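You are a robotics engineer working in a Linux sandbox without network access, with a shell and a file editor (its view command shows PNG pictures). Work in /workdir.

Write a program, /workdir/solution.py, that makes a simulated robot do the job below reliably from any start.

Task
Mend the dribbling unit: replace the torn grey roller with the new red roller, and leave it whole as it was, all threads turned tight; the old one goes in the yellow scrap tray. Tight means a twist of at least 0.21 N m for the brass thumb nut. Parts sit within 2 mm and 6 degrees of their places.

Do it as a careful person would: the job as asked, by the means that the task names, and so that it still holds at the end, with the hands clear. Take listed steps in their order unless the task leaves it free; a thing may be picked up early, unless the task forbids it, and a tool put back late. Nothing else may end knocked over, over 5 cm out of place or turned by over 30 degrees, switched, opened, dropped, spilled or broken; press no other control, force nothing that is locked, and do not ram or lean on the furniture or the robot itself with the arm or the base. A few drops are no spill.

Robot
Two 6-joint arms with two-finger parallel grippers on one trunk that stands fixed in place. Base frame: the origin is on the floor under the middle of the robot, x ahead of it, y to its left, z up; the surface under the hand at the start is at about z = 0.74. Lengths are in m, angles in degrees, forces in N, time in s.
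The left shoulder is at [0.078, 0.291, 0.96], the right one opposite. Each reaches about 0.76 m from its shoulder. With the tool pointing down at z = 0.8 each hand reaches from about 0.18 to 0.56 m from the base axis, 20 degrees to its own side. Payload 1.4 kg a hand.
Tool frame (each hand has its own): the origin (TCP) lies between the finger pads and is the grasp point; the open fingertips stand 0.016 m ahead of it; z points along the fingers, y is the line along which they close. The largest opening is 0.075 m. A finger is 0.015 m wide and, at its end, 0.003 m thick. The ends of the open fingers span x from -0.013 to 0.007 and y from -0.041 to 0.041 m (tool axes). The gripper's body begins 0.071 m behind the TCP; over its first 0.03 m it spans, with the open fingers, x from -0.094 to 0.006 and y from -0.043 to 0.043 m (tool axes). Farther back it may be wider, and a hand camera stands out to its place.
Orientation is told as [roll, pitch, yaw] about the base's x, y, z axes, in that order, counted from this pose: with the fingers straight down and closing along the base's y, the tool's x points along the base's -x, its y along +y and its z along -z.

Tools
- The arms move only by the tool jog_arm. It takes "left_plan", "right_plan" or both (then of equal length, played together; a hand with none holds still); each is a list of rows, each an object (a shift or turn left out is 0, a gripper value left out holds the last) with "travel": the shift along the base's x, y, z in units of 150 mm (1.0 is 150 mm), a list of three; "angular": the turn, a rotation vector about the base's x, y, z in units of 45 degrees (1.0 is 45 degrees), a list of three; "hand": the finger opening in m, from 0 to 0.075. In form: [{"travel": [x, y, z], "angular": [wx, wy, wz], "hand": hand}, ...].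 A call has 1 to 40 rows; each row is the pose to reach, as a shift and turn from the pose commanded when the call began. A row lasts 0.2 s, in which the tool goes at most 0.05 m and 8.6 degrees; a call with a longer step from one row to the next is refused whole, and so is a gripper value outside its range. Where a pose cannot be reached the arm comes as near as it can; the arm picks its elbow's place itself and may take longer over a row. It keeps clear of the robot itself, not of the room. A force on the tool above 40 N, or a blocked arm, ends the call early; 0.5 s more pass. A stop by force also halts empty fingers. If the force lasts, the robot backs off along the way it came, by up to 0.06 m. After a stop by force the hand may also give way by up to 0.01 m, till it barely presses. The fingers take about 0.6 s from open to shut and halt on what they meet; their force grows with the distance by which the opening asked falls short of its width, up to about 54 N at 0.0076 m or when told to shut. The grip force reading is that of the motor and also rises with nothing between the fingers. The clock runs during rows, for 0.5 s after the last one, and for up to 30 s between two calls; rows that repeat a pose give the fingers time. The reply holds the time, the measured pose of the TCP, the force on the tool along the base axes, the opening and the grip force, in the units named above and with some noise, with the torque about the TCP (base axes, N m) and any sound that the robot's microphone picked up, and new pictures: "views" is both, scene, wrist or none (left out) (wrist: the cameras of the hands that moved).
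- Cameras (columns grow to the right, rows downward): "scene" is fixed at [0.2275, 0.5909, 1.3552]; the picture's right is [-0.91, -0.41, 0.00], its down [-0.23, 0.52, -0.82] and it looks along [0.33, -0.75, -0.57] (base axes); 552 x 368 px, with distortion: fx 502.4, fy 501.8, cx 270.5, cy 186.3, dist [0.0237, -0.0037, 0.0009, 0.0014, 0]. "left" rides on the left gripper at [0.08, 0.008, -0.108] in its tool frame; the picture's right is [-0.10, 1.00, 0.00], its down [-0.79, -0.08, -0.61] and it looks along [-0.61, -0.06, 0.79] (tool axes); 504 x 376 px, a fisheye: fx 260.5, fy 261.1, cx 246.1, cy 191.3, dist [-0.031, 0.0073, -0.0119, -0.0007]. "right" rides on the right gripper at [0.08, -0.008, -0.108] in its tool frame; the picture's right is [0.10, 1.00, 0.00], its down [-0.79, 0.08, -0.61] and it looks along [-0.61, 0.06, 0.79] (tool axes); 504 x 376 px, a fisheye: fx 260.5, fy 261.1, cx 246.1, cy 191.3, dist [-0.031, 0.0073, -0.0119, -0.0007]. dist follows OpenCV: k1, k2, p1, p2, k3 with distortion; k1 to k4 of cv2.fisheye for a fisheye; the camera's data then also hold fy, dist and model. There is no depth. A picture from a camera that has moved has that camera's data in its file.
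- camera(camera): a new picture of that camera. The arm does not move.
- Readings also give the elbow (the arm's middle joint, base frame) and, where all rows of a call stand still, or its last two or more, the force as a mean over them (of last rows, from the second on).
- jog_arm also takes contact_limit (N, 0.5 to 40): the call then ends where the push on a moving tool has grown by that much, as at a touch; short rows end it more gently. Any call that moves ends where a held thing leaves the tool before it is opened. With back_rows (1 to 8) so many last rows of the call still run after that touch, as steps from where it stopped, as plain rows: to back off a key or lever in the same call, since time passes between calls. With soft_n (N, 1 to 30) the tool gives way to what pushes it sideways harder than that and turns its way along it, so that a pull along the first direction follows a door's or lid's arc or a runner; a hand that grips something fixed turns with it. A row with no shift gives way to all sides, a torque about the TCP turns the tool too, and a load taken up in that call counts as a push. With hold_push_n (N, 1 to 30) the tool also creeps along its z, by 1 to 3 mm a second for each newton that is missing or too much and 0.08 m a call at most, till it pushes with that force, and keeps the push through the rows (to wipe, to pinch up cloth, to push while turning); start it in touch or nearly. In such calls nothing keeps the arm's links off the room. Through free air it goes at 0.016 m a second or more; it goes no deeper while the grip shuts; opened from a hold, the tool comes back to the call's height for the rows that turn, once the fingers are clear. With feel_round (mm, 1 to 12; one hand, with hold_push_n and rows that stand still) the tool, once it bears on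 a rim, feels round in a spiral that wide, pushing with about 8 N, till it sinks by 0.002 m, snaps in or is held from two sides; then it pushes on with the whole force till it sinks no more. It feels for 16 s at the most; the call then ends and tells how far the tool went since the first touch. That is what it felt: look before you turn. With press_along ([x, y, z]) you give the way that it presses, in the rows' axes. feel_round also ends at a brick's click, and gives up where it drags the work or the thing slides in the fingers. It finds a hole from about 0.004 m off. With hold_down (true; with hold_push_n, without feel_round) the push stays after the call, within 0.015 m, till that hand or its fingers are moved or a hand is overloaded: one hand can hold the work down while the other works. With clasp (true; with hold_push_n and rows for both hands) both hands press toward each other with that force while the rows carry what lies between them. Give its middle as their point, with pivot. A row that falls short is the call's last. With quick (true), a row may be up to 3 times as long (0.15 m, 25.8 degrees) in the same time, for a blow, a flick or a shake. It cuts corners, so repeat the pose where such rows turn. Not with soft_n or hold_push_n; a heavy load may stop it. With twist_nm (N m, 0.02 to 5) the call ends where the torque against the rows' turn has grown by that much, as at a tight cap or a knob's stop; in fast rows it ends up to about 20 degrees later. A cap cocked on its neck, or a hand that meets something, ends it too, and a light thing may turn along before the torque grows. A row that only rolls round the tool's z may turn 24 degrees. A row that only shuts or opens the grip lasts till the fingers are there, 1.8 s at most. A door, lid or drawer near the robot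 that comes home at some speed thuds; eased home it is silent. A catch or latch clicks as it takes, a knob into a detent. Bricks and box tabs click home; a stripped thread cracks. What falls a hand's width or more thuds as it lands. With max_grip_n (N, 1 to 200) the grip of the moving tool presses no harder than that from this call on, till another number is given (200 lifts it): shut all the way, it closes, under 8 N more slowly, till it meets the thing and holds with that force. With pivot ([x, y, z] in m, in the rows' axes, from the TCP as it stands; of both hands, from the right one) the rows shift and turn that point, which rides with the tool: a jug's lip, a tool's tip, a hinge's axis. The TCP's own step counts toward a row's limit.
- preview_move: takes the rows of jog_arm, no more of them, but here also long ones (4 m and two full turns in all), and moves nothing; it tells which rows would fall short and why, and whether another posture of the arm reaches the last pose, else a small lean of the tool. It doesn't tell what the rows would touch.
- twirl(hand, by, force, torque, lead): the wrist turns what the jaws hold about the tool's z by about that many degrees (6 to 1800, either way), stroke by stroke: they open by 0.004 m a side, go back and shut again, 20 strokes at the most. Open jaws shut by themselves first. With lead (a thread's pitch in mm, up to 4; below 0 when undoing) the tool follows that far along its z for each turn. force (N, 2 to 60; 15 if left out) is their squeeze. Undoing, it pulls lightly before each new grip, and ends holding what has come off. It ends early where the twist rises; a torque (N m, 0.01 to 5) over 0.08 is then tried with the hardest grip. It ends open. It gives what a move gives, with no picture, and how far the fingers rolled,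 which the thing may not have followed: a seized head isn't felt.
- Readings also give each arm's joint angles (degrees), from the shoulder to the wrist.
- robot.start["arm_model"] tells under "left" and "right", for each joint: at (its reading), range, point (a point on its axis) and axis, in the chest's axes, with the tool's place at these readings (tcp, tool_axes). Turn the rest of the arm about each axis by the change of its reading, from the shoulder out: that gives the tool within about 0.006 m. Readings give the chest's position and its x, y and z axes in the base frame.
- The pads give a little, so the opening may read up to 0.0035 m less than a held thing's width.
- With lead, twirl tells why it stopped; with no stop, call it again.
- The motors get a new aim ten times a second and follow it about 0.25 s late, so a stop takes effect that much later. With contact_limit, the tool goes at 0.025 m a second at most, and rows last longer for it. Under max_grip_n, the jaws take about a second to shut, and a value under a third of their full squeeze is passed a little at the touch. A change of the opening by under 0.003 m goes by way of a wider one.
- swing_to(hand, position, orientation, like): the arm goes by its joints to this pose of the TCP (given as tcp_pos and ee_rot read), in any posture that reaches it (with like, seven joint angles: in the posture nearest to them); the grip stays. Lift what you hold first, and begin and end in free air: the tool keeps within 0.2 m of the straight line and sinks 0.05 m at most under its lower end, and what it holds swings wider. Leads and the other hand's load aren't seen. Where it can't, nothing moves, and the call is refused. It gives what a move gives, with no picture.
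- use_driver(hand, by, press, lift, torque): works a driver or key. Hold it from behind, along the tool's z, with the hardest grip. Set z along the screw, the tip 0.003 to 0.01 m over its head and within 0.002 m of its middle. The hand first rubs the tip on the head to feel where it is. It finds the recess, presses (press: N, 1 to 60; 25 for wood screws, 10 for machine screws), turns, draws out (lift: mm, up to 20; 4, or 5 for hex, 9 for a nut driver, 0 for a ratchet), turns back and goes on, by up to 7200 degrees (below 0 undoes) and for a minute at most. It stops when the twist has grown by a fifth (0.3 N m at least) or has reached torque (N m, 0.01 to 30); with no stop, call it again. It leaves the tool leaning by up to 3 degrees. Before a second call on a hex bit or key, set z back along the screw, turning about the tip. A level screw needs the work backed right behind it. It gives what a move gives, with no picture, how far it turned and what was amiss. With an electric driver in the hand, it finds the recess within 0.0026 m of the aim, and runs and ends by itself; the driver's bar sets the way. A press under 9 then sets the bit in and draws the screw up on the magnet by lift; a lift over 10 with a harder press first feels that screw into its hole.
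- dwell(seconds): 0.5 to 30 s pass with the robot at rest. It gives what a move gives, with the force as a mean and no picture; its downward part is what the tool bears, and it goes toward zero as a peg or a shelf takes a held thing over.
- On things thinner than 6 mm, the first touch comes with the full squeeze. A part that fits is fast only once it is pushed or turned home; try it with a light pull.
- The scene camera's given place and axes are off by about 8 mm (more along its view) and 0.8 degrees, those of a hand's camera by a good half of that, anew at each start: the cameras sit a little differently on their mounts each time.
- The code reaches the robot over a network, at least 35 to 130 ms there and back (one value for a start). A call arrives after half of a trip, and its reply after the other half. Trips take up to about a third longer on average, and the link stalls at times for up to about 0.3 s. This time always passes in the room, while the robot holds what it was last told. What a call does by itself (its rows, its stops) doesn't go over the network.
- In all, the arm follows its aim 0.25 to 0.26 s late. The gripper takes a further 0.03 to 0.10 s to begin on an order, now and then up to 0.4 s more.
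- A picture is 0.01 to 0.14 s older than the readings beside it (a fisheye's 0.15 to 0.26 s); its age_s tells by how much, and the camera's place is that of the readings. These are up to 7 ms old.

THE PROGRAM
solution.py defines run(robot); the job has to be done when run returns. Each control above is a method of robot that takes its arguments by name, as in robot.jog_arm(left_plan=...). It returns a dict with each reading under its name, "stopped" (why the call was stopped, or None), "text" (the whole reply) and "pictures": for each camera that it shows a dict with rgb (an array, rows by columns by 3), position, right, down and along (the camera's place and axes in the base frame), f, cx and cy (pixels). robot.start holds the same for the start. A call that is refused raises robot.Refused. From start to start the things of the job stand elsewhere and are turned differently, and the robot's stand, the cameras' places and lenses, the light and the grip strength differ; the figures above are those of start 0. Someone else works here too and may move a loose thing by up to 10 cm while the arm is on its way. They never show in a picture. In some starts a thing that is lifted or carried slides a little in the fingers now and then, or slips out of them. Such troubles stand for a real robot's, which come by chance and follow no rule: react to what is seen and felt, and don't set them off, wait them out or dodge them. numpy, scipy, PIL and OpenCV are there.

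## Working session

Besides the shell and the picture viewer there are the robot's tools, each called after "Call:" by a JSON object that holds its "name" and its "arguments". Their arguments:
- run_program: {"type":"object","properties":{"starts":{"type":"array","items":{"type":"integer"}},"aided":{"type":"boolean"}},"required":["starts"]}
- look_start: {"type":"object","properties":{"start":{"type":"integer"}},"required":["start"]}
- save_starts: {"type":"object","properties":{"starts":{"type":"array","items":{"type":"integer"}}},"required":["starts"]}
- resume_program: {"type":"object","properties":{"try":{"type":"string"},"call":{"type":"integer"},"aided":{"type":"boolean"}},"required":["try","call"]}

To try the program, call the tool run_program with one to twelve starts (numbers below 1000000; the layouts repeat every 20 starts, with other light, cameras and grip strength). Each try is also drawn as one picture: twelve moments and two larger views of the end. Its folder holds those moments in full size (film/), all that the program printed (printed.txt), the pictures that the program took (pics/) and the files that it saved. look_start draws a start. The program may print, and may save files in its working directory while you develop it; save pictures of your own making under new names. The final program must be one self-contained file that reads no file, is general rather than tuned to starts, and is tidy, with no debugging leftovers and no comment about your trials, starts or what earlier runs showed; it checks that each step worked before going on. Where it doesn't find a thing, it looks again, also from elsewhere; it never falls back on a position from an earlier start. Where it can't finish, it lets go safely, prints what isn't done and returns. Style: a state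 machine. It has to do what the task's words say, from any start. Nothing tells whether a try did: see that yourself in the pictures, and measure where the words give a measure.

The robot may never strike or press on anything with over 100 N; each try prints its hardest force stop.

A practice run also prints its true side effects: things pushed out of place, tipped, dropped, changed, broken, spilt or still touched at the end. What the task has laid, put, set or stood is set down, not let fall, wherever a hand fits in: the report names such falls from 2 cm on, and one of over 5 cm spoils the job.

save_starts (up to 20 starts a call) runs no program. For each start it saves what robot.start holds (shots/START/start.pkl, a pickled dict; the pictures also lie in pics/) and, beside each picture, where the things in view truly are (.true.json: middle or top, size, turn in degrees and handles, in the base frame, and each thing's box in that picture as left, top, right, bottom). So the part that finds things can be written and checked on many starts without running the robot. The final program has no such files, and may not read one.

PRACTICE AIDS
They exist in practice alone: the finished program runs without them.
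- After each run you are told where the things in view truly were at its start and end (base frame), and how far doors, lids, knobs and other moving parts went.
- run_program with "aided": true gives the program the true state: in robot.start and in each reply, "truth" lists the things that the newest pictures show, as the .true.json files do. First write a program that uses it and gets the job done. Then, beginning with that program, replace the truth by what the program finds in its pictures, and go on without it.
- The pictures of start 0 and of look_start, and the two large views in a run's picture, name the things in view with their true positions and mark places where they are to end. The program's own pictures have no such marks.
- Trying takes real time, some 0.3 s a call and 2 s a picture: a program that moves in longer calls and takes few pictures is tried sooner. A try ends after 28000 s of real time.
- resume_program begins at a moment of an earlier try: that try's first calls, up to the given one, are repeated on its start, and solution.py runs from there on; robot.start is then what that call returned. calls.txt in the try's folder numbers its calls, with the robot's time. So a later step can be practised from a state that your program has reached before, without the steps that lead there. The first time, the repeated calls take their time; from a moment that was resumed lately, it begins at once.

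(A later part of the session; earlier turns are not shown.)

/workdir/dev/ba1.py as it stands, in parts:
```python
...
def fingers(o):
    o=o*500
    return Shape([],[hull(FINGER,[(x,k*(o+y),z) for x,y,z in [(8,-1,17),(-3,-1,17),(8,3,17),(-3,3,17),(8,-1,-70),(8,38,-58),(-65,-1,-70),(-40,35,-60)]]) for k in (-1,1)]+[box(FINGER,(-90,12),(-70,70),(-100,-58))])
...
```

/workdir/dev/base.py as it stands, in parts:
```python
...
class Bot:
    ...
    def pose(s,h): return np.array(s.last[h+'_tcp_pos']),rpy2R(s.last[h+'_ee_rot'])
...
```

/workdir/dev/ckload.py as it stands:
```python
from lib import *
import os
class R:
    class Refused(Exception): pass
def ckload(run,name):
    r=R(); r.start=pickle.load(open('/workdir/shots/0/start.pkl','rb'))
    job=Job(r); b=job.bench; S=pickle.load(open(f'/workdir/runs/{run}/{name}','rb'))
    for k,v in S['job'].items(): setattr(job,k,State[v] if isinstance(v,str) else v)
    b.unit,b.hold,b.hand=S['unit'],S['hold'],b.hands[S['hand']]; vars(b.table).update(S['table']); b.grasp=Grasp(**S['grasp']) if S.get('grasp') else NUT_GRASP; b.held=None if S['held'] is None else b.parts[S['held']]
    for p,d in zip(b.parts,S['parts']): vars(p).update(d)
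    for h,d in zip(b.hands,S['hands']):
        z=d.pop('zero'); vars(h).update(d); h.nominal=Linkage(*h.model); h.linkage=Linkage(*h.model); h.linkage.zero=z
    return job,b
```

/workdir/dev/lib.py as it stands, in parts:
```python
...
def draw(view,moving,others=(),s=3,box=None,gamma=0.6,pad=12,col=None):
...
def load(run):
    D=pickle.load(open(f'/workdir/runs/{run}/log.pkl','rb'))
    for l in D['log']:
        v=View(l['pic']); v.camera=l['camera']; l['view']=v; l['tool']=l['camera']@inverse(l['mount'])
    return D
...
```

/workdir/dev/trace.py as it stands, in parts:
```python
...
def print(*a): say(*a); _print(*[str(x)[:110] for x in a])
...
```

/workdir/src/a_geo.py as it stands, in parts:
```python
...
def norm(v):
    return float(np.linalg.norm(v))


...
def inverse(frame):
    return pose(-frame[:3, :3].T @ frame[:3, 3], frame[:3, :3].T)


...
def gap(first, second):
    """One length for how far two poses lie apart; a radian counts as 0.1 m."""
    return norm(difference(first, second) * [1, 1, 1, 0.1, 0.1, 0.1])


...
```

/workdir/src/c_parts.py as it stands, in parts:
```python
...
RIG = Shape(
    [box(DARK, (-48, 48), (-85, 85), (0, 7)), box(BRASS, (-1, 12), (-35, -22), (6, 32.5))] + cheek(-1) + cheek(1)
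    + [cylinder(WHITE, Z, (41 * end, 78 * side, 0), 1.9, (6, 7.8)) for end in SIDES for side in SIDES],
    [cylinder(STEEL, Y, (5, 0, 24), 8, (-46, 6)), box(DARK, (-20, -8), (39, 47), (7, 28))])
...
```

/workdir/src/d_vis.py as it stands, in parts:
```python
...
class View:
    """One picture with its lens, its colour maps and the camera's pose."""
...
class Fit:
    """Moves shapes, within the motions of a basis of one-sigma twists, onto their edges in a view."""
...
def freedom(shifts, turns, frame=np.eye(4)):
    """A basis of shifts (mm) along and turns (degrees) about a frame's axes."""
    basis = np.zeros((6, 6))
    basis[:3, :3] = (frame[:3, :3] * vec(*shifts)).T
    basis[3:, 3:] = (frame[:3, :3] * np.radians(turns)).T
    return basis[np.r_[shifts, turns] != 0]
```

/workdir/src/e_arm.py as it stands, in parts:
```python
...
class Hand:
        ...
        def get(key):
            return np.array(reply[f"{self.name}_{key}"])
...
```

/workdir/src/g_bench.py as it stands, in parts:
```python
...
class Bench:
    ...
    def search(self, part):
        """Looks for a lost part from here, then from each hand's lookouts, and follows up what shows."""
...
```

Call:
{"name": "run_program", "arguments": {"starts": [500,501,502,503,504,505,506,507,508,509,510,511]}}

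```text
start 500: the program ran to its end; ended at 1244 s after 609 calls; force stops 0; side effects: none; picture: runs/042_start500/film.png
truly, at the start (base frame, m): new red roller middle [0.611, -0.029, 0.753], turned -150.0 degrees; blue clamp bridge middle [0.491, 0.05, 0.797], turned -90.0 degrees; brass thumb nut middle [0.507, 0.102, 0.803], turned -90.0 degrees; brass thumb nut middle [0.507, -0.002, 0.803], turned -90.0 degrees; torn grey roller middle [0.476, 0.05, 0.778], turned -90.0 degrees; yellow scrap tray top [0.5, -0.21, 0.744], turned -90.0 degrees; yellow scrap tray middle [0.5, -0.21, 0.757], turned -90.0 degrees; sponge middle [0.24, 0.27, 0.756]; orange ball middle [0.49, 0.4, 0.765], turned -90.0 degrees
truly, at the end (base frame, m): new red roller middle [0.476, 0.05, 0.778], turned -90.0 degrees; blue clamp bridge middle [0.491, 0.049, 0.797], turned -90.0 degrees; brass thumb nut middle [0.507, 0.102, 0.803], turned 28.0 degrees; brass thumb nut middle [0.507, -0.002, 0.803], turned 62.0 degrees; torn grey roller middle [0.508, -0.202, 0.757], turned -55.0 degrees; yellow scrap tray top [0.504, -0.226, 0.744], turned -90.0 degrees; sponge middle [0.24, 0.27, 0.756]; orange ball middle [0.49, 0.4, 0.765], turned -90.0 degrees; yellow scrap tray middle [0.504, -0.226, 0.757], turned -90.0 degrees; oil can middle [0.64, -0.45, 0.833], turned 60.0 degrees
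Trying to put the torn roller in the tray: stopped in row 19 (right hand): the held thing left the tool; the c
The new roller is in, both thumb nuts are tight and the torn roller lies in the tray.

start 501: the program ran to its end; ended at 1358 s after 652 calls; force stops 0; side effects: none; picture: runs/042_start501/film.png
truly, at the start (base frame, m): new red roller middle [0.426, 0.097, 0.753], turned 125.0 degrees; blue clamp bridge middle [0.541, 0.1, 0.797], turned -90.0 degrees; brass thumb nut middle [0.557, 0.152, 0.803], turned -90.0 degrees; brass thumb nut middle [0.557, 0.048, 0.803], turned -90.0 degrees; torn grey roller middle [0.526, 0.1, 0.778], turned -90.0 degrees; yellow scrap tray top [0.55, -0.16, 0.744], turned -90.0 degrees; sponge middle [0.29, 0.32, 0.756]; yellow scrap tray middle [0.55, -0.16, 0.757], turned -90.0 degrees; orange ball middle [0.54, 0.45, 0.765], turned -90.0 degrees
truly, at the end (base frame, m): new red roller middle [0.526, 0.1, 0.778], turned -90.0 degrees; blue clamp bridge middle [0.542, 0.099, 0.797], turned -90.0 degrees; brass thumb nut middle [0.557, 0.152, 0.803], turned 87.0 degrees; brass thumb nut middle [0.557, 0.048, 0.803], turned -15.0 degrees; torn grey roller middle [0.548, -0.145, 0.757], turned -90.0 degrees; yellow scrap tray top [0.55, -0.16, 0.744], turned -90.0 degrees; sponge middle [0.29, 0.32, 0.756]; orange ball middle [0.54, 0.45, 0.765], turned -90.0 degrees; yellow scrap tray middle [0.55, -0.16, 0.757], turned -90.0 degrees
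The new roller is in, both thumb nuts are tight and the torn roller lies in the tray.

start 502: the program ran to its end; ended at 1233 s after 592 calls; force stops 0; side effects: none; picture: runs/042_start502/film.png
truly, at the start (base frame, m): new red roller middle [0.512, 0.177, 0.753], turned 9.0 degrees; blue clamp bridge middle [0.491, 0.05, 0.797], turned -90.0 degrees; brass thumb nut middle [0.507, 0.102, 0.803], turned -90.0 degrees; brass thumb nut middle [0.507, -0.002, 0.803], turned -90.0 degrees; torn grey roller middle [0.476, 0.05, 0.778], turned -90.0 degrees; yellow scrap tray top [0.5, -0.21, 0.744], turned -90.0 degrees; sponge middle [0.24, 0.27, 0.756]; yellow scrap tray middle [0.5, -0.21, 0.757], turned -90.0 degrees; orange ball middle [0.49, 0.4, 0.765], turned -90.0 degrees
truly, at the end (base frame, m): new red roller middle [0.476, 0.05, 0.778], turned -90.0 degrees; blue clamp bridge middle [0.491, 0.051, 0.797], turned -90.0 degrees; brass thumb nut middle [0.507, 0.102, 0.803], turned 75.0 degrees; brass thumb nut middle [0.507, -0.002, 0.803], turned 120.0 degrees; torn grey roller middle [0.495, -0.193, 0.757], turned -90.0 degrees; yellow scrap tray top [0.5, -0.21, 0.744], turned -90.0 degrees; sponge middle [0.24, 0.27, 0.756]; orange ball middle [0.49, 0.4, 0.765], turned -90.0 degrees; yellow scrap tray middle [0.5, -0.21, 0.757], turned -90.0 degrees; oil can middle [0.64, -0.45, 0.833], turned 60.0 degrees
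The new roller is in, both thumb nuts are tight and the torn roller lies in the tray.

start 503: the program ran to its end; ended at 1282 s after 644 calls; force stops 0; side effects: none; picture: runs/042_start503/film.png
truly, at the start (base frame, m): new red roller middle [0.57, 0.22, 0.753], turned 141.0 degrees; blue clamp bridge middle [0.491, 0.05, 0.797], turned -90.0 degrees; brass thumb nut middle [0.507, 0.102, 0.803], turned -90.0 degrees; brass thumb nut middle [0.507, -0.002, 0.803], turned -90.0 degrees; torn grey roller middle [0.476, 0.05, 0.778], turned -90.0 degrees; yellow scrap tray top [0.5, -0.21, 0.744], turned -90.0 degrees; sponge middle [0.24, 0.27, 0.756]; yellow scrap tray middle [0.5, -0.21, 0.757], turned -90.0 degrees; orange ball middle [0.49, 0.4, 0.765], turned -90.0 degrees
truly, at the end (base frame, m): new red roller middle [0.476, 0.05, 0.778], turned -90.0 degrees; blue clamp bridge middle [0.491, 0.05, 0.797], turned -90.0 degrees; brass thumb nut middle [0.507, 0.102, 0.803], turned 58.0 degrees; brass thumb nut middle [0.507, -0.002, 0.803], turned -42.0 degrees; torn grey roller middle [0.498, -0.194, 0.757], turned -90.0 degrees; yellow scrap tray top [0.5, -0.21, 0.744], turned -90.0 degrees; sponge middle [0.24, 0.27, 0.756]; orange ball middle [0.49, 0.4, 0.765], turned -90.0 degrees; yellow scrap tray middle [0.5, -0.21, 0.757], turned -90.0 degrees; oil can middle [0.64, -0.45, 0.833], turned 60.0 degrees
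Trying to fit the new roller: the new red roller is no longer where it was seen
Trying to fit the new roller: stopped in row 14 (left hand): the held thing left the tool; the commanded pose 
The new roller is in, both thumb nuts are tight and the torn roller lies in the tray.

start 504: the program ran to its end; ended at 1337 s after 634 calls; force stops 0; side effects: none; picture: runs/042_start504/film.png
truly, at the start (base frame, m): new red roller middle [0.359, 0.095, 0.753], turned -17.0 degrees; blue clamp bridge middle [0.491, 0.05, 0.797], turned -90.0 degrees; brass thumb nut middle [0.507, 0.102, 0.803], turned -90.0 degrees; brass thumb nut middle [0.507, -0.002, 0.803], turned -90.0 degrees; torn grey roller middle [0.476, 0.05, 0.778], turned -90.0 degrees; yellow scrap tray top [0.5, -0.21, 0.744], turned -90.0 degrees; sponge middle [0.24, 0.27, 0.756]; yellow scrap tray middle [0.5, -0.21, 0.757], turned -90.0 degrees
truly, at the end (base frame, m): new red roller middle [0.476, 0.05, 0.778], turned -90.0 degrees; blue clamp bridge middle [0.492, 0.049, 0.797], turned -90.0 degrees; brass thumb nut middle [0.507, 0.102, 0.803], turned 88.0 degrees; brass thumb nut middle [0.507, -0.002, 0.803], turned -74.0 degrees; torn grey roller middle [0.496, -0.191, 0.757], turned -90.0 degrees; yellow scrap tray top [0.5, -0.21, 0.744], turned -90.0 degrees; sponge middle [0.24, 0.27, 0.756]; orange ball middle [0.49, 0.4, 0.765], turned -90.0 degrees; yellow scrap tray middle [0.5, -0.21, 0.757], turned -90.0 degrees
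Trying to put the bridge back: the fingers do not hold the blue clamp bridge
The new roller is in, both thumb nuts are tight and the torn roller lies in the tray.

start 505: the program ran to its end; ended at 1217 s after 607 calls; force stops 0; side effects: none; picture: runs/042_start505/film.png
truly, at the start (base frame, m): new red roller middle [0.583, 0.031, 0.753], turned -87.0 degrees; blue clamp bridge middle [0.491, 0.1, 0.797], turned -90.0 degrees; brass thumb nut middle [0.507, 0.152, 0.803], turned -90.0 degrees; brass thumb nut middle [0.507, 0.048, 0.803], turned -90.0 degrees; torn grey roller middle [0.476, 0.1, 0.778], turned -90.0 degrees; yellow scrap tray top [0.5, -0.16, 0.744], turned -90.0 degrees; sponge middle [0.24, 0.32, 0.756]; yellow scrap tray middle [0.5, -0.16, 0.757], turned -90.0 degrees; orange ball middle [0.49, 0.45, 0.765], turned -90.0 degrees
truly, at the end (base frame, m): new red roller middle [0.476, 0.1, 0.778], turned -90.0 degrees; blue clamp bridge middle [0.49, 0.101, 0.797], turned -90.0 degrees; brass thumb nut middle [0.507, 0.152, 0.803], turned 92.0 degrees; brass thumb nut middle [0.507, 0.048, 0.803], turned -100.0 degrees; torn grey roller middle [0.497, -0.144, 0.757], turned -90.0 degrees; yellow scrap tray top [0.5, -0.16, 0.744], turned -90.0 degrees; sponge middle [0.24, 0.32, 0.756]; orange ball middle [0.49, 0.45, 0.765], turned -90.0 degrees; yellow scrap tray middle [0.5, -0.16, 0.757], turned -90.0 degrees
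Trying to put the bridge back: the blue clamp bridge is no longer where it was seen
The new roller is in, both thumb nuts are tight and the torn roller lies in the tray.

start 506: the program ran to its end; ended at 1468 s after 739 calls; force stops 0; side effects: none; picture: runs/042_start506/film.png
truly, at the start (base frame, m): new red roller middle [0.413, 0.152, 0.753], turned 95.0 degrees; blue clamp bridge middle [0.491, -0.05, 0.797], turned -90.0 degrees; brass thumb nut middle [0.507, 0.002, 0.803], turned -90.0 degrees; brass thumb nut middle [0.507, -0.102, 0.803], turned -90.0 degrees; torn grey roller middle [0.476, -0.05, 0.778], turned -90.0 degrees; yellow scrap tray top [0.5, -0.31, 0.744], turned -90.0 degrees; yellow scrap tray middle [0.5, -0.31, 0.757], turned -90.0 degrees; orange ball middle [0.49, 0.3, 0.765], turned -90.0 degrees; sponge middle [0.24, 0.17, 0.756]
truly, at the end (base frame, m): new red roller middle [0.476, -0.05, 0.778], turned -90.0 degrees; blue clamp bridge middle [0.491, -0.049, 0.797], turned -90.0 degrees; brass thumb nut middle [0.507, 0.002, 0.803], turned -28.0 degrees; brass thumb nut middle [0.507, -0.102, 0.803], turned 121.0 degrees; torn grey roller middle [0.502, -0.294, 0.757], turned -90.0 degrees; yellow scrap tray top [0.5, -0.31, 0.744], turned -90.0 degrees; sponge middle [0.24, 0.17, 0.756]; orange ball middle [0.49, 0.3, 0.765], turned -90.0 degrees; yellow scrap tray middle [0.5, -0.31, 0.757], turned -90.0 degrees
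Trying to put the bridge back: the blue clamp bridge is no longer where it was seen
The new roller is in, both thumb nuts are tight and the torn roller lies in the tray.

start 507: the program ran to its end; ended at 1183 s after 561 calls; force stops 0; side effects: none; picture: runs/042_start507/film.png
truly, at the start (base frame, m): new red roller middle [0.404, 0.235, 0.753], turned -74.0 degrees; blue clamp bridge middle [0.541, 0.1, 0.797], turned -90.0 degrees; brass thumb nut middle [0.557, 0.152, 0.803], turned -90.0 degrees; brass thumb nut middle [0.557, 0.048, 0.803], turned -90.0 degrees; torn grey roller middle [0.526, 0.1, 0.778], turned -90.0 degrees; yellow scrap tray top [0.55, -0.16, 0.744], turned -90.0 degrees; sponge middle [0.29, 0.32, 0.756]; orange ball middle [0.54, 0.45, 0.765], turned -90.0 degrees; yellow scrap tray middle [0.55, -0.16, 0.757], turned -90.0 degrees
truly, at the end (base frame, m): new red roller middle [0.526, 0.1, 0.778], turned -90.0 degrees; blue clamp bridge middle [0.541, 0.101, 0.797], turned -90.0 degrees; brass thumb nut middle [0.557, 0.152, 0.803], turned -18.0 degrees; brass thumb nut middle [0.557, 0.048, 0.803], turned 14.0 degrees; torn grey roller middle [0.549, -0.142, 0.757], turned -90.0 degrees; yellow scrap tray top [0.55, -0.16, 0.744], turned -90.0 degrees; sponge middle [0.29, 0.32, 0.756]; orange ball middle [0.54, 0.45, 0.765], turned -90.0 degrees; yellow scrap tray middle [0.55, -0.16, 0.757], turned -90.0 degrees
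The new roller is in, both thumb nuts are tight and the torn roller lies in the tray.

start 508: the program ran to its end; ended at 1303 s after 653 calls; force stops 0; side effects: none; picture: runs/042_start508/film.png
truly, at the start (base frame, m): new red roller middle [0.389, 0.157, 0.753], turned 158.0 degrees; blue clamp bridge middle [0.541, 0.1, 0.797], turned -90.0 degrees; brass thumb nut middle [0.557, 0.152, 0.803], turned -90.0 degrees; brass thumb nut middle [0.557, 0.048, 0.803], turned -90.0 degrees; torn grey roller middle [0.526, 0.1, 0.778], turned -90.0 degrees; yellow scrap tray top [0.55, -0.16, 0.744], turned -90.0 degrees; sponge middle [0.29, 0.32, 0.756]; yellow scrap tray middle [0.55, -0.16, 0.757], turned -90.0 degrees; orange ball middle [0.54, 0.45, 0.765], turned -90.0 degrees
truly, at the end (base frame, m): new red roller middle [0.526, 0.1, 0.778], turned -90.0 degrees; blue clamp bridge middle [0.541, 0.1, 0.797], turned -90.0 degrees; brass thumb nut middle [0.557, 0.152, 0.803], turned 70.0 degrees; brass thumb nut middle [0.557, 0.048, 0.803], turned -164.0 degrees; torn grey roller middle [0.548, -0.145, 0.757], turned -90.0 degrees; yellow scrap tray top [0.55, -0.16, 0.744], turned -90.0 degrees; sponge middle [0.29, 0.32, 0.756]; orange ball middle [0.54, 0.45, 0.765], turned -90.0 degrees; yellow scrap tray middle [0.55, -0.16, 0.757], turned -90.0 degrees
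Trying to screw the thumb nuts on tight: stopped in row 12 (left hand): the held thing left the tool; the comm
The new roller is in, both thumb nuts are tight and the torn roller lies in the tray.

start 509: the program ran to its end; ended at 1291 s after 621 calls; force stops 0; side effects: none; picture: runs/042_start509/film.png
truly, at the start (base frame, m): new red roller middle [0.431, 0.206, 0.753], turned 23.0 degrees; blue clamp bridge middle [0.541, 0.1, 0.797], turned -90.0 degrees; brass thumb nut middle [0.557, 0.152, 0.803], turned -90.0 degrees; brass thumb nut middle [0.557, 0.048, 0.803], turned -90.0 degrees; torn grey roller middle [0.526, 0.1, 0.778], turned -90.0 degrees; yellow scrap tray top [0.55, -0.16, 0.744], turned -90.0 degrees; sponge middle [0.29, 0.32, 0.756]; orange ball middle [0.54, 0.45, 0.765], turned -90.0 degrees; yellow scrap tray middle [0.55, -0.16, 0.757], turned -90.0 degrees; leaflet middle [0.731, 0.203, 0.873], turned -94.0 degrees
truly, at the end (base frame, m): new red roller middle [0.526, 0.1, 0.778], turned -90.0 degrees; blue clamp bridge middle [0.542, 0.1, 0.797], turned -90.0 degrees; brass thumb nut middle [0.557, 0.152, 0.803], turned 8.0 degrees; brass thumb nut middle [0.557, 0.048, 0.803], turned -29.0 degrees; torn grey roller middle [0.551, -0.143, 0.757], turned -91.0 degrees; yellow scrap tray top [0.55, -0.16, 0.744], turned -90.0 degrees; sponge middle [0.29, 0.32, 0.756]; orange ball middle [0.54, 0.45, 0.765], turned -90.0 degrees
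The new roller is in, both thumb nuts are tight and the torn roller lies in the tray.

start 510: the program ran to its end; ended at 1341 s after 671 calls; force stops 0; side effects: none; picture: runs/042_start510/film.png
truly, at the start (base frame, m): new red roller middle [0.42, 0.132, 0.753], turned 94.0 degrees; blue clamp bridge middle [0.491, -0.05, 0.797], turned -90.0 degrees; brass thumb nut middle [0.507, 0.002, 0.803], turned -90.0 degrees; brass thumb nut middle [0.507, -0.102, 0.803], turned -90.0 degrees; torn grey roller middle [0.476, -0.05, 0.778], turned -90.0 degrees; yellow scrap tray top [0.5, -0.31, 0.744], turned -90.0 degrees; sponge middle [0.24, 0.17, 0.756]; orange ball middle [0.49, 0.3, 0.765], turned -90.0 degrees; yellow scrap tray middle [0.5, -0.31, 0.757], turned -90.0 degrees; leaflet middle [0.708, -0.08, 0.873], turned -91.0 degrees
truly, at the end (base frame, m): new red roller middle [0.476, -0.05, 0.778], turned -90.0 degrees; blue clamp bridge middle [0.492, -0.05, 0.797], turned -90.0 degrees; brass thumb nut middle [0.507, 0.002, 0.803], turned 17.0 degrees; brass thumb nut middle [0.507, -0.102, 0.803], turned 26.0 degrees; torn grey roller middle [0.498, -0.294, 0.757], turned -90.0 degrees; yellow scrap tray top [0.5, -0.31, 0.744], turned -90.0 degrees; sponge middle [0.24, 0.17, 0.756]; orange ball middle [0.49, 0.3, 0.765], turned -90.0 degrees; yellow scrap tray middle [0.5, -0.31, 0.757], turned -90.0 degrees
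Trying to screw the thumb nuts on tight: the brass thumb nut is no longer where it was seen
Trying to screw the thumb nuts on tight: the unit does not show where it should
Trying to screw the thumb nuts on tight: the unit does not show where it should
The new roller is in, both thumb nuts are tight and the torn roller lies in the tray.

start 511: the program ran to its end; ended at 1174 s after 586 calls; force stops 0; side effects: none; picture: runs/042_start511/film.png
truly, at the start (base frame, m): new red roller middle [0.585, 0.136, 0.753], turned -86.0 degrees; blue clamp bridge middle [0.491, 0.1, 0.797], turned -90.0 degrees; brass thumb nut middle [0.507, 0.152, 0.803], turned -90.0 degrees; brass thumb nut middle [0.507, 0.048, 0.803], turned -90.0 degrees; torn grey roller middle [0.476, 0.1, 0.778], turned -90.0 degrees; yellow scrap tray top [0.5, -0.16, 0.744], turned -90.0 degrees; sponge middle [0.24, 0.32, 0.756]; orange ball middle [0.49, 0.45, 0.765], turned -90.0 degrees; yellow scrap tray middle [0.5, -0.16, 0.757], turned -90.0 degrees; leaflet middle [0.764, 0.207, 0.873], turned -104.0 degrees
truly, at the end (base frame, m): new red roller middle [0.476, 0.1, 0.778], turned -90.0 degrees; blue clamp bridge middle [0.492, 0.099, 0.797], turned -90.0 degrees; brass thumb nut middle [0.507, 0.152, 0.803], turned 92.0 degrees; brass thumb nut middle [0.507, 0.048, 0.803], turned 12.0 degrees; torn grey roller middle [0.497, -0.146, 0.757], turned -55.0 degrees; yellow scrap tray top [0.501, -0.162, 0.744], turned -90.0 degrees; sponge middle [0.24, 0.32, 0.756]; orange ball middle [0.49, 0.45, 0.765], turned -90.0 degrees; yellow scrap tray middle [0.501, -0.162, 0.757], turned -90.0 degrees
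The new roller is in, both thumb nuts are tight and the torn roller lies in the tray.
```

```bash
cd /workdir; f=runs/042_start510/trace.txt; n=$(grep -n "unit does not show" $f | head -1 | cut -d: -f1); m=$(grep -n "unit does not show" $f | tail -1 | cut -d: -f1); sed -n "$((n-22)),$((m+25))p" $f | cut -c1-170
```

```text
 533|   creep r (514 -8 833.0 y62 t28) lag [-1.1 -1.5 -2.1] o26.8 F[1.8 -0.4 1.8] Tz0.02 3s
 535|     learn r 0.49 n281 [0.2 -0.1 0.3 0.0 -0.0 -0.1]
 535|     refit c5 0.60 m0.67 (517 -2 813.3 y62 t0) [0.0 0.1 -0.0 -0.1 -0.0 0.0]
 536|   rise r (515 -8 840.2 y62 t28) lag [-0.4 -0.8 -1.2] o26.8 F[1.3 -0.2 -2.6] Tz0.02 3s
 537|   creep r (516 -7 835.3 y62 t29) lag [-0.9 -1.5 -0.8] o26.8 F[0.3 -0.4 0.4] Tz0.00 2s
 539|     learn r 0.50 n285 [0.2 -0.1 -0.0 -0.0 -0.0 0.1]
 539|     refit c5 0.62 m0.69 (519 -1 815.2 y62 t0) [-0.0 -0.0 0.0 0.1 -0.1 -0.0]
 539|   align [0.8 13.2] 33s
 540|   press r (515 -6 830.0 y62 t29) lag [-1.6 -0.3 -6.1] o26.8 F[-1.0 -0.7 1.6] Tz0.01 6s
 541|   press r (515 -6 829.7 y62 t29) lag [-1.3 -0.7 -6.4] o26.8 F[-0.9 -0.2 3.4] Tz0.03 3s
 542|    ! jog_arm ['stopped in row 5 (right hand): it sank and bears again, or is held from two sides; the commanded pose is now the measured one']
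 542|   press r (516 -4 820.1 y62 t30) lag [-0.2 1.8 -16.0] o26.8 F[-1.5 -1.1 3.1] Tz0.03 10s
 543|   lower [2.9 -1.5] 21s
 547|     learn r 0.53 n238 [-0.1 -1.1 -1.5 0.3 -0.1 0.3]
 547|     refit c5 0.55 m0.65 (519 0 801.1 y62 t0) [-0.3 0.6 -0.9 0.3 -0.3 0.0]
 547|   release  |  |  |  10s
 547| ==========> FIT_NUT 1686s
 547|   __init__ right -25 95 0s
 548|   travel r (514 3 857.8 y-24 t30) lag [-0.4 1.1 1.5] o38.6 F[-1.9 -3.0 1.4] Tz-0.01 5s
 550|     learn r 0.51 n445 [-0.2 0.4 1.0 0.1 -0.1 0.1]
 553|     learn r 0.49 n468 [-0.7 1.0 0.2 -0.0 0.1 0.1]
 556|     learn r 0.45 n372 [-0.7 1.3 0.1 -0.1 0.2 0.4]
 559| Trying to screw the thumb nuts on tight: the unit does not show where it should
 559| ==========> RECOVER 1723s
 561| ==========> FIT_NUT 1730s
 561|   __init__ right -25 95 0s
 562|   travel r (517 4 855.7 y-24 t30) lag [2.4 3.0 -0.6] o38.0 F[-2.2 -2.8 -1.6] Tz0.01 6s
 564|     learn r 0.51 n446 [-0.1 -0.3 -0.6 -0.1 0.1 -0.1]
 567|     learn r 0.50 n472 [0.1 0.6 1.0 0.0 -0.0 -0.0]
 570|     learn r 0.46 n375 [0.4 -0.5 0.3 0.1 -0.0 -0.1]
 573| Trying to screw the thumb nuts on tight: the unit does not show where it should
 573| ==========> RECOVER 1766s
 576|   travel r (504 -55 873.3 y-34 t22) lag [0.0 -1.6 -1.7] o74.8 F[5.0 3.3 0.2] Tz-0.01 5s
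 578|     learn r 0.54 n424 [-0.0 -0.0 -0.6 0.1 -0.1 -0.3]
 579|   travel r (502 -53 874.7 y28 t22) lag [-1.6 -0.1 -0.3] o74.8 F[5.6 4.4 0.0] Tz0.00 4s
 581|     learn r 0.51 n423 [-0.5 1.4 -0.8 -0.1 0.2 -0.0]
 581|     refit c5 0.45 m0.57 (522 -105 795.7 y2 t0) [-0.2 -0.4 -0.3 0.2 0.3 0.0]
 581|     refit c5 0.51 m0.60 (523 -105 795.3 y2 t0) [0.1 -0.3 -0.7 -0.2 0.4 0.0]
 581|     refit c5 0.52 m0.61 (521 -1 799.8 y2 t0) [1.9 -0.2 3.8 0.1 -0.5 0.0]
 581|     refit c5 0.52 m0.64 (521 1 799.8 y2 t0) [1.6 1.4 3.8 0.2 -0.3 -0.0]
 581|     refit c4 0.62 m0.64 (522 -53 785.7 y2 t1) [0.8 -0.1 -0.3 -0.4 -0.4 -0.2]
 581|     refit c4 0.58 m0.61 (522 -52 785.6 y2 t1) [0.8 0.5 -0.4 0.5 -0.3 0.3]
 581|     refit c6 0.55 m0.57 (490 -53 777.0 y2 t1) [0.1 0.0 -1.0 0.8 0.0 0.0]
 581|     refit c6 0.51 m0.53 (490 -53 776.8 y1 t2) [0.2 0.5 -1.2 -1.8 -0.1 -1.0]
 581| ==========> FIT_NUT 1792s
 581|   __init__ right -25 95 0s
 582|   travel r (514 1 854.6 y-24 t30) lag [-0.1 -0.5 0.6] o37.6 F[-5.8 -5.1 0.0] Tz0.06 6s
 584|     learn r 0.47 n410 [-0.9 0.3 -0.3 -0.1 -0.3 0.2]
 587|     learn r 0.45 n426 [-0.3 1.1 0.1 0.0 0.2 0.1]
 590|     learn r 0.39 n324 [0.1 0.5 -0.6 -0.2 0.4 0.0]
 593|     learn r 0.39 n261 [-0.9 0.9 -1.1 1.6 0.3 -0.7]
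 596|   stroke 120  h3.4 r (512 3 819.1 y-23 t30) lag [-2.6 1.2 0.1] o27.0 F[-2.1 -0.9 0.1] Tz0.03  12s
 599|   stroke 120  h3.1 r (515 1 818.8 y-23 t30) lag [0.3 -0.3 0.1] o26.3 F[-6.1 -5.1 -0.1] Tz0.06  16s
 602|   stroke 121  h2.8 r (514 1 816.3 y-24 t30) lag [-0.3 -0.1 -2.0] o26.7 F[-1.7 -0.6 0.3] Tz0.03  20s
 605|   stroke 120  h2.4 r (515 1 818.0 y-23 t30) lag [0.7 -0.2 -0.0] o26.2 F[-5.0 -4.4 -0.1] Tz0.10  14s
 608|   stroke 120  h2.1 r (514 2 817.7 y-23 t30) lag [-0.7 0.5 -0.1] o26.5 F[2.5 3.0 4.3] Tz0.05  16s
```

```bash
cd /workdir; f=runs/042_start500/trace.txt; n=$(grep -n "Trying" $f | head -1 | cut -d: -f1);  sed -n "$((n-4)),$((n+70))p" $f | grep -v "refit\|learn" | cut -c1-170; echo; f=runs/042_start504/trace.txt; n=$(grep -n "Trying" $f | head -1 | cut -d: -f1);  sed -n "$((n-16)),$((n+60))p" $f | grep -v "learn" | cut -c1-150 | awk 'NR<22 || !/refit/'
```

```text
 241|   lift torn grey roller w25 s0.0  5s
 241|   choose (494 -193 759.0 y-3 t0) 0s
 242|    ! jog_arm ['stopped in row 19 (right hand): the held thing left the tool; the commanded pose is now the measured one']
 243| Trying to put the torn roller in the tray: stopped in row 19 (right hand): the held thing left the tool; the commanded pose is now the measured one
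 243| ==========> RECOVER 767s
 248|   travel r (494 -188 848.9 y-74 t22) lag [0.4 -0.6 -1.1] o74.4 F[3.7 0.8 -1.2] Tz0.00 4s
 251|   travel r (495 -187 849.0 y-12 t22) lag [0.8 0.6 -1.0] o74.4 F[-1.7 -0.1 -2.0] Tz0.00 2s
 253|   identify 0.45 (495 -178 774.7 y7 t27)
 253|   examine True [494.0 -187.5 758.4] (495 -178 774.7 y7 t26)  37s
 253| ==========> SCRAP_OLD 811s
 253|   merits [-inf, 16.0] 0s
 253|   merits [-inf, 16.0] 1s
 254|   travel r (492 -164 835.3 y-84 t1) lag [-0.6 0.3 -0.0] o41.9 F[-1.8 -0.5 -0.1] Tz-0.02 12s
 257|   creep r (496 -164 805.5 y-83 t2) lag [0.8 0.2 -1.3] o41.9 F[0.4 0.1 2.2] Tz-0.07 2s
 260|   creep r (493 -165 789.4 y-83 t2) lag [0.4 -0.3 -1.2] o41.9 F[-4.1 -1.1 0.4] Tz-0.04 1s
 264|   lift torn grey roller w25 s0.0  6s
 264|   choose (494 -193 759.0 y32 t0) 0s
 265|   travel r (483 -178 801.7 y-58 t25) lag [-0.7 -1.7 -1.2] o24.9 F[4.4 2.6 -1.9] Tz-0.04 3s
 268|   creep r (482 -193 777.9 y-56 t24) lag [-0.9 0.3 -1.1] o24.9 F[0.7 1.9 -0.4] Tz-0.03 3s
 271|   press r (483 -192 770.1 y-56 t24) lag [0.3 0.6 -9.0] o24.9 F[-1.0 0.6 1.8] Tz-0.07 3s
 272|   lower [3.4 2.1] 4s
 276|   release  |  |  |  6s
 276| ==========> FIT_NEW 868s
 276|   merits [-inf, 11.0] 0s
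 276|   merits [14.0, 15.0] 0s
 277|   travel r (581 -45 804.5 y29 t35) lag [-1.0 0.8 -0.8] o41.9 F[-4.7 -3.1 0.6] Tz0.00 3s
 280|   creep r (586 -46 780.6 y29 t35) lag [0.8 1.7 0.8] o41.9 F[-6.4 -2.6 1.1] Tz-0.02 2s

 280|   press l (478 65 787.7 y-89 t15) lag [-1.5 -0.5 -19.2] o25.2 F[-3.1 2.2 4.8] Tz0.03 2s
 281|   lower [0.4 1.4] 7s
 285|     refit c6 0.40 m0.42 (479 49 778.9 y0 t0) [0.2 0.4 0.9 -0.3 -0.0 -0.1]
 285|   release  |  |  |  6s
 285| ==========> FIT_BRIDGE 889s
 285|   merits [16.0, 16.0] 0s
 285|   merits [16.0, 13.0] 0s
 286|   travel l (387 -105 814.4 y1 t29) lag [-0.5 -1.5 -1.0] o67.1 F[-4.1 5.6 0.3] Tz-0.04 3s
 288|     refit c4 0.71 m0.73 (393 -104 741.6 y0 t1) [0.6 0.1 -0.5 -0.0 -0.2 0.0]
 289|   creep l (388 -101 788.5 y-0 t30) lag [0.1 1.0 -0.4] o67.1 F[-2.4 3.2 1.5] Tz0.00 2s
 291|     refit c4 0.72 m0.74 (392 -104 742.1 y-0 t1) [-1.1 -0.1 0.5 -0.0 0.4 -0.2]
 292|   creep l (386 -104 770.8 y-0 t29) lag [-0.5 0.3 -0.2] o66.9 F[-0.5 -0.6 4.4] Tz-0.03 3s
 296| Trying to put the bridge back: the fingers do not hold the blue clamp bridge
 296| ==========> RECOVER 910s
 301|   travel l (397 -102 848.8 y-89 t22) lag [1.2 -0.7 -1.2] o74.8 F[-2.0 1.4 -1.3] Tz0.03 3s
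 304|   travel l (397 -103 849.6 y-27 t22) lag [0.6 -0.9 -0.4] o74.8 F[-0.8 2.9 -1.4] Tz-0.01 2s
 306|     refit c4 0.78 m0.81 (398 -102 750.5 y180 t179) [2.4 -1.7 -5.9 -0.5 15.6 -0.3]
 306|     refit c4 0.75 m0.78 (397 -102 740.7 y-0 t1) [2.5 -5.2 -0.6 -0.6 -29.3 -0.1]
 306|     refit c4 0.69 m0.73 (399 -101 740.0 y0 t0) [1.8 1.1 -0.8 0.8 -1.1 0.3]
 306|     refit c4 0.75 m0.78 (397 -102 740.8 y-0 t1) [-0.8 -10.7 -8.8 -0.6 0.6 -0.3]
 306|     refit c4 0.69 m0.73 (399 -101 740.0 y0 t0) [1.8 1.1 -0.8 0.8 -1.1 0.3]
 306|   identify 0.72 (399 -101 740.0 y0 t0)
 306|   examine True [396.2 -101.7 740.0] (399 -101 740.0 y0 t0)  28s
 306| ==========> FIT_BRIDGE 946s
 306|   merits [16.0, 16.0] 0s
 306|   merits [16.0, 13.0] 0s
 307|   travel l (393 -102 812.4 y1 t31) lag [-0.5 -0.8 -0.8] o66.7 F[-0.5 1.5 1.5] Tz-0.03 8s
 310|   creep l (391 -101 789.3 y-1 t30) lag [-0.8 -0.3 0.1] o66.7 F[0.1 1.5 1.3] Tz0.05 2s
 313|   creep l (391 -102 771.8 y-1 t29) lag [-0.2 -0.1 0.1] o66.7 F[-0.4 -0.4 1.4] Tz-0.02 1s
 317|   lift blue clamp bridge w51 s0.0  6s
 317|   choose (510 49 786.0 y0 t0) 0s
 318|   travel l (504 50 858.4 y-0 t30) lag [-0.9 1.1 -1.7] o51.2 F[4.7 -3.1 -0.2] Tz0.03 4s
 321|   creep l (504 48 850.4 y-0 t30) lag [-1.6 0.1 -2.5] o51.2 F[1.3 0.2 0.7] Tz-0.05 2s
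 324|   creep l (503 49 844.4 y0 t30) lag [-2.8 0.7 -2.2] o51.2 F[-3.2 2.8 -0.1] Tz-0.04 2s
 327|   rise l (506 48 853.8 y0 t30) lag [0.4 0.3 1.0] o51.2 F[2.1 -1.2 -1.2] Tz-0.03 2s
 328|   creep l (502 50 841.1 y0 t30) lag [-1.7 1.4 -2.0] o51.2 F[-0.7 -0.7 5.9] Tz0.04 2s
```

```bash
cd /workdir/dev; export OMP_NUM_THREADS=1 OPENBLAS_NUM_THREADS=1; python3 - <<'E'
import glob,re,numpy as np
out=[]
for f in sorted(glob.glob('/workdir/runs/0[34][7892]_*/trace.txt')):
    if not re.search('03[789]|042',f): continue
    m=np.array([float(x) for x in re.findall(r'learn \w (\d\.\d+) n',open(f).read())])
    out.append('%s %.2f/%.2f/%.2f'%(f.split('start')[1][:3],m.min(),np.percentile(m,10),np.median(m)))
print('  '.join(out))
E
cat > /tmp/u.py <<'E'
import sys; sys.path.insert(0,'/workdir/dev')
from ckload import *
D=pickle.load(open('/workdir/runs/042_start510/log.pkl','rb')); job,b=ckload('042_start510','ck_547_FIT_NUT.pkl')
ims=[]
for l in D['log']:
    if l['call'] in (556,559,593):
        v=View(l['pic']); v.camera=l['camera']; tool=l['camera']@inverse(l['mount'])
        unit=[(RIG,l['unit'])]+[(p.kind.shape,f) for p,f,s in zip(b.parts,l['frames'],l['seated']) if s]
        own=[(fingers(l['opening']),tool)]
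        for shift,degrees,reaches in ((4, 1.5, (16, 8, 4, 3)), (8, 3, (40, 24, 12, 6, 3, 3))):
            fit=Fit(v,unit,own,freedom([shift]*3,[degrees]*3),tool[:3,3],reaches); print(l['call'],fit.match,fit.count,fit.amounts)
        ims.append(draw(v,[(s,fit.motion@f) for s,f in unit],own,s=2,box=(130,20,400,330)))
cv2.imwrite('/workdir/v/a.png',np.hstack(ims))
E
python3 /tmp/u.py
```

```text
201 0.45/0.50/0.55  203 0.08/0.52/0.56  204 0.42/0.53/0.59  205 0.49/0.52/0.60  206 0.07/0.52/0.59  207 0.49/0.58/0.62  211 0.04/0.52/0.58  214 0.07/0.51/0.57  215 0.05/0.50/0.56  217 0.06/0.56/0.62  300 0.52/0.57/0.62  301 0.44/0.55/0.59  302 0.04/0.54/0.60  303 0.08/0.55/0.60  304 0.48/0.54/0.59  305 0.08/0.52/0.58  306 0.07/0.54/0.60  307 0.42/0.48/0.53  308 0.41/0.47/0.53  309 0.05/0.53/0.58  310 0.48/0.55/0.61  311 0.07/0.55/0.60  400 0.06/0.48/0.56  407 0.49/0.52/0.58  408 0.47/0.56/0.61  411 0.05/0.47/0.57  412 0.46/0.53/0.56  413 0.08/0.50/0.56  414 0.09/0.53/0.60  415 0.04/0.56/0.61  416 0.05/0.55/0.61  417 0.06/0.49/0.56  418 0.14/0.54/0.60  419 0.11/0.56/0.59  500 0.11/0.54/0.59  501 0.43/0.51/0.59  502 0.09/0.57/0.62  503 0.06/0.54/0.58  504 0.47/0.50/0.56  505 0.04/0.50/0.56  506 0.07/0.50/0.58  507 0.50/0.54/0.61  508 0.47/0.54/0.59  509 0.08/0.51/0.57  510 0.39/0.46/0.55  511 0.04/0.52/0.59
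556 0.4535267040744564 372.3043432843452 [ 0. -0. -0.  0.  0.  0.]
556 0.453342127241657 372.15468536560456 [ 0. -0. -0. -0.  0. -0.]
559 0.3436831287889343 240.1135824270395 [ 0.43 -0.25 -0.14  0.06  0.37  0.11]
559 0.34376681547619226 239.85723737140995 [ 0.22 -0.12 -0.07  0.03  0.19  0.05]
593 0.3925427543083173 261.45465724289704 [ 0.    0.01 -0.   -0.04 -0.    0.01]
593 0.39200081245765483 261.1043628137103 [ 0.    0.   -0.   -0.02 -0.    0.01]
```

View /workdir/v/a.png

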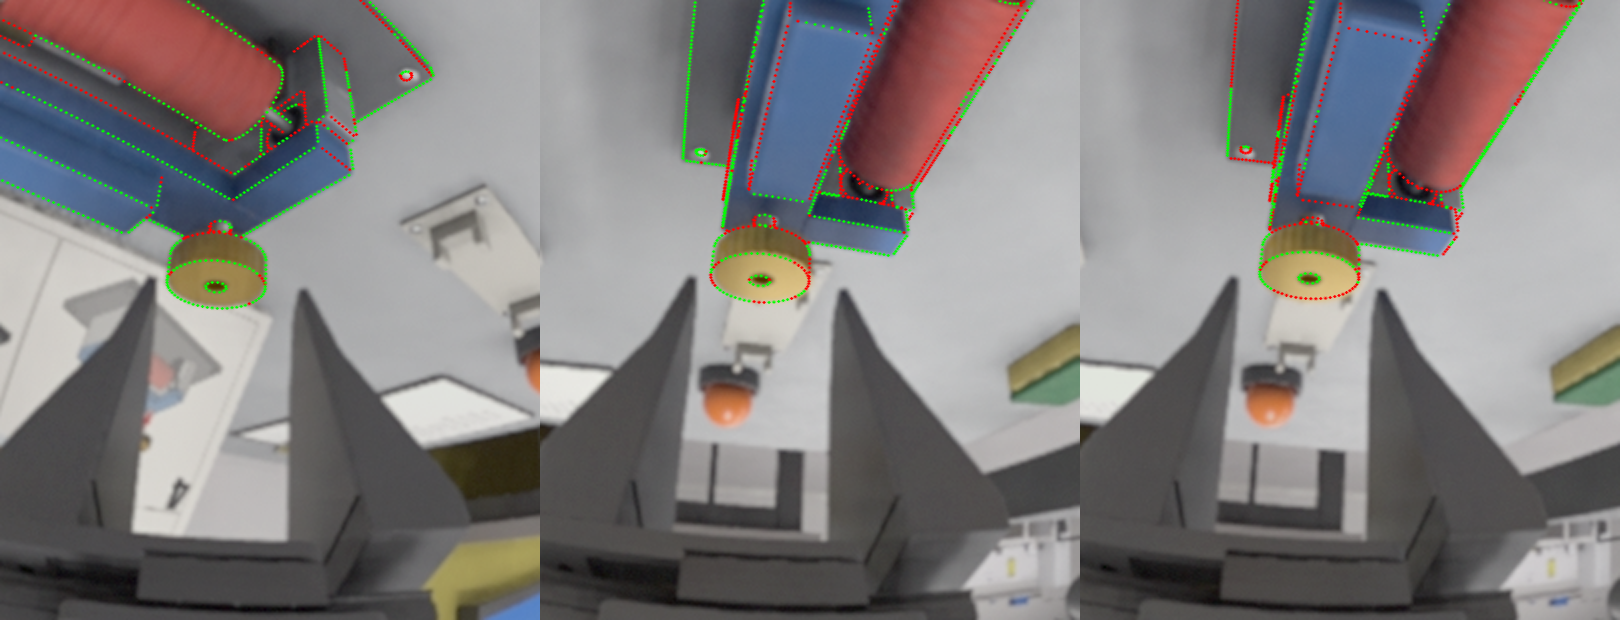

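```bash
cd /workdir/dev; export OMP_NUM_THREADS=1 OPENBLAS_NUM_THREADS=1; python3 - <<'E'
import glob,re,numpy as np,collections
S=collections.defaultdict(list)
for f in sorted(glob.glob('/workdir/runs/0*/trace.txt')):
    if not re.search('/(039|042)_',f): continue
    st=None; L=open(f).read().split('\n'); best={}
    for l in L:
        m=re.search(r'=> (\w+)',l)
        if m: st=m.group(1)
        m=re.match(r'\s*(\d+)\|\s+refit c(\d) (\d\.\d+)',l)
        if m and st not in('RECOVER','SURVEY'):
            k=(st,int(m.group(2)),int(m.group(1))); best[k]=max(best.get(k,0),float(m.group(3)))
    for (st,c,call),v in best.items(): S[st,c].append((v,f.split('start')[1][:3],call))
for k,v in sorted(S.items()):
    v.sort(); print(k,len(v),'med %.2f'%v[len(v)//2][0],' '.join('%.2f@%s:%d'%x for x in v[:7]))
E
cat > /tmp/u2.py <<'E'
import sys; sys.path.insert(0,'/workdir/dev')
from ckload import *
rng=np.random.default_rng(int(sys.argv[1])); good=[];bad=[]
for s in sys.argv[2:]:
    D=pickle.load(open(f'/workdir/runs/042_start{s}/log.pkl','rb')); job,b=ckload('042_start'+s,'ck_029_REMOVE_NUT.pkl')
    for l in D['log'][8::4]:
        v=View(l['pic']); v.camera=l['camera']; tool=l['camera']@inverse(l['mount'])
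        if norm((tool-l['unit'])[:2,3])>0.09: continue
        unit=[(RIG,l['unit'])]+[(p.kind.shape,f) for p,f,s_ in zip(b.parts,l['frames'],l['seated']) if s_]
        own=[(fingers(l['opening']),tool)]+([] if l['held'] is None else [(b.parts[l['held']].kind.shape,tool@l['hold'])])
        a=rng.uniform(0,6.28); M=pose(np.r_[np.cos(a),np.sin(a),0]*rng.uniform(0.012,0.05))
        fits=[Fit(v,[(s_,M@f) for s_,f in unit],own,freedom([shift]*3,[degrees]*3),tool[:3,3],reaches) for shift,degrees,reaches in ((4, 1.5, (16, 8, 4, 3)), (8, 3, (40, 24, 12, 6, 3, 3)))]
        for fit in fits:
            e=gap(fit.motion@M@l['unit'],l['unit'])*1000
            (good if e<4 else bad).append((round(fit.match,2),round(e)))
print('good',len(good),sorted(good)[:12]); print('bad',len(bad),sorted(bad)[-24:])
E
(timeout 500 python3 /tmp/u2.py 1 510 508 504 > /tmp/c1.txt 2>&1 &  timeout 500 python3 /tmp/u2.py 2 502 507 511 > /tmp/c2.txt 2>&1; wait); cat /tmp/c1.txt /tmp/c2.txt
```

```text
('FIT_BRIDGE', 4) 223 med 0.71 0.01@414:308 0.01@505:284 0.01@506:318 0.51@504:344 0.55@504:320 0.55@510:350 0.56@510:328
('FIT_NEW', 6) 238 med 0.50 0.00@503:258 0.33@510:293 0.34@500:304 0.35@500:293 0.35@500:300 0.35@500:308 0.36@500:290
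('FIT_NUT', 5) 412 med 0.63 0.00@510:497 0.34@508:376 0.40@412:323 0.41@508:364 0.45@504:529 0.46@413:503 0.46@504:376
('INSPECT', 3) 23 med 0.42 0.30@507:560 0.32@412:604 0.33@407:568 0.33@511:585 0.34@415:615 0.35@508:652 0.38@509:620
('INSPECT', 4) 23 med 0.61 0.49@504:626 0.53@417:613 0.54@411:576 0.56@505:599 0.56@509:613 0.57@400:593 0.57@511:579
('INSPECT', 5) 23 med 0.57 0.47@413:593 0.47@510:664 0.49@407:561 0.53@411:576 0.53@504:626 0.53@506:732 0.54@505:599
('INSPECT', 6) 23 med 0.62 0.54@504:626 0.55@412:598 0.55@505:599 0.56@413:593 0.59@500:601 0.59@502:584 0.60@407:561
('REMOVE_BRIDGE', 4) 140 med 0.69 0.51@504:209 0.53@413:209 0.54@510:211 0.56@504:212 0.56@505:209 0.56@509:209 0.56@510:208
('REMOVE_NUT', 5) 188 med 0.65 0.47@400:200 0.49@407:121 0.51@505:112 0.51@509:106 0.52@506:111 0.53@504:194 0.55@411:112
('SCRAP_OLD', 3) 141 med 0.44 0.23@502:247 0.25@414:247 0.25@507:256 0.27@400:247 0.28@412:252 0.28@413:247 0.28@416:247
('SCRAP_OLD', 5) 23 med 0.50 0.31@411:243 0.32@500:267 0.33@511:243 0.34@407:253 0.34@415:243 0.34@509:244 0.35@412:243
good 36 [(np.float64(0.3), 0), (np.float64(0.34), 1), (np.float64(0.42), 0), (np.float64(0.46), 0), (np.float64(0.46), 0), (np.float64(0.48), 0), (np.float64(0.48), 0), (np.float64(0.48), 0), (np.float64(0.49), 0), (np.float64(0.51), 0), (np.float64(0.51), 0), (np.float64(0.51), 0)]
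bad 58 [(np.float64(0.15), 35), (np.float64(0.15), 38), (np.float64(0.15), 38), (np.float64(0.15), 51), (np.float64(0.16), 38), (np.float64(0.16), 53), (np.float64(0.17), 24), (np.float64(0.17), 30), (np.float64(0.18), 15), (np.float64(0.2), 23), (np.float64(0.21), 28), (np.float64(0.22), 26), (np.float64(0.25), 12), (np.float64(0.27), 11), (np.float64(0.27), 20), (np.float64(0.28), 20), (np.float64(0.28), 58), (np.float64(0.3), 39), (np.float64(0.3), 51), (np.float64(0.32), 12), (np.float64(0.37), 13), (np.float64(0.48), 41), (np.float64(0.51), 34), (np.float64(0.51), 34)]
good 32 [(np.float64(0.33), 0), (np.float64(0.37), 3), (np.float64(0.51), 0), (np.float64(0.52), 0), (np.float64(0.53), 0), (np.float64(0.53), 0), (np.float64(0.54), 0), (np.float64(0.56), 0), (np.float64(0.56), 0), (np.float64(0.56), 0), (np.float64(0.57), 0), (np.float64(0.57), 0)]
bad 54 [(np.float64(0.13), 13), (np.float64(0.13), 15), (np.float64(0.13), 28), (np.float64(0.13), 33), (np.float64(0.13), 40), (np.float64(0.13), 52), (np.float64(0.14), 46), (np.float64(0.15), 34), (np.float64(0.15), 39), (np.float64(0.18), 28), (np.float64(0.21), 13), (np.float64(0.21), 19), (np.float64(0.21), 29), (np.float64(0.21), 34), (np.float64(0.22), 36), (np.float64(0.23), 12), (np.float64(0.24), 34), (np.float64(0.24), 34), (np.float64(0.25), 30), (np.float64(0.25), 30), (np.float64(0.28), 27), (np.float64(0.28), 27), (np.float64(0.29), 31), (np.float64(0.33), 17)]
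```

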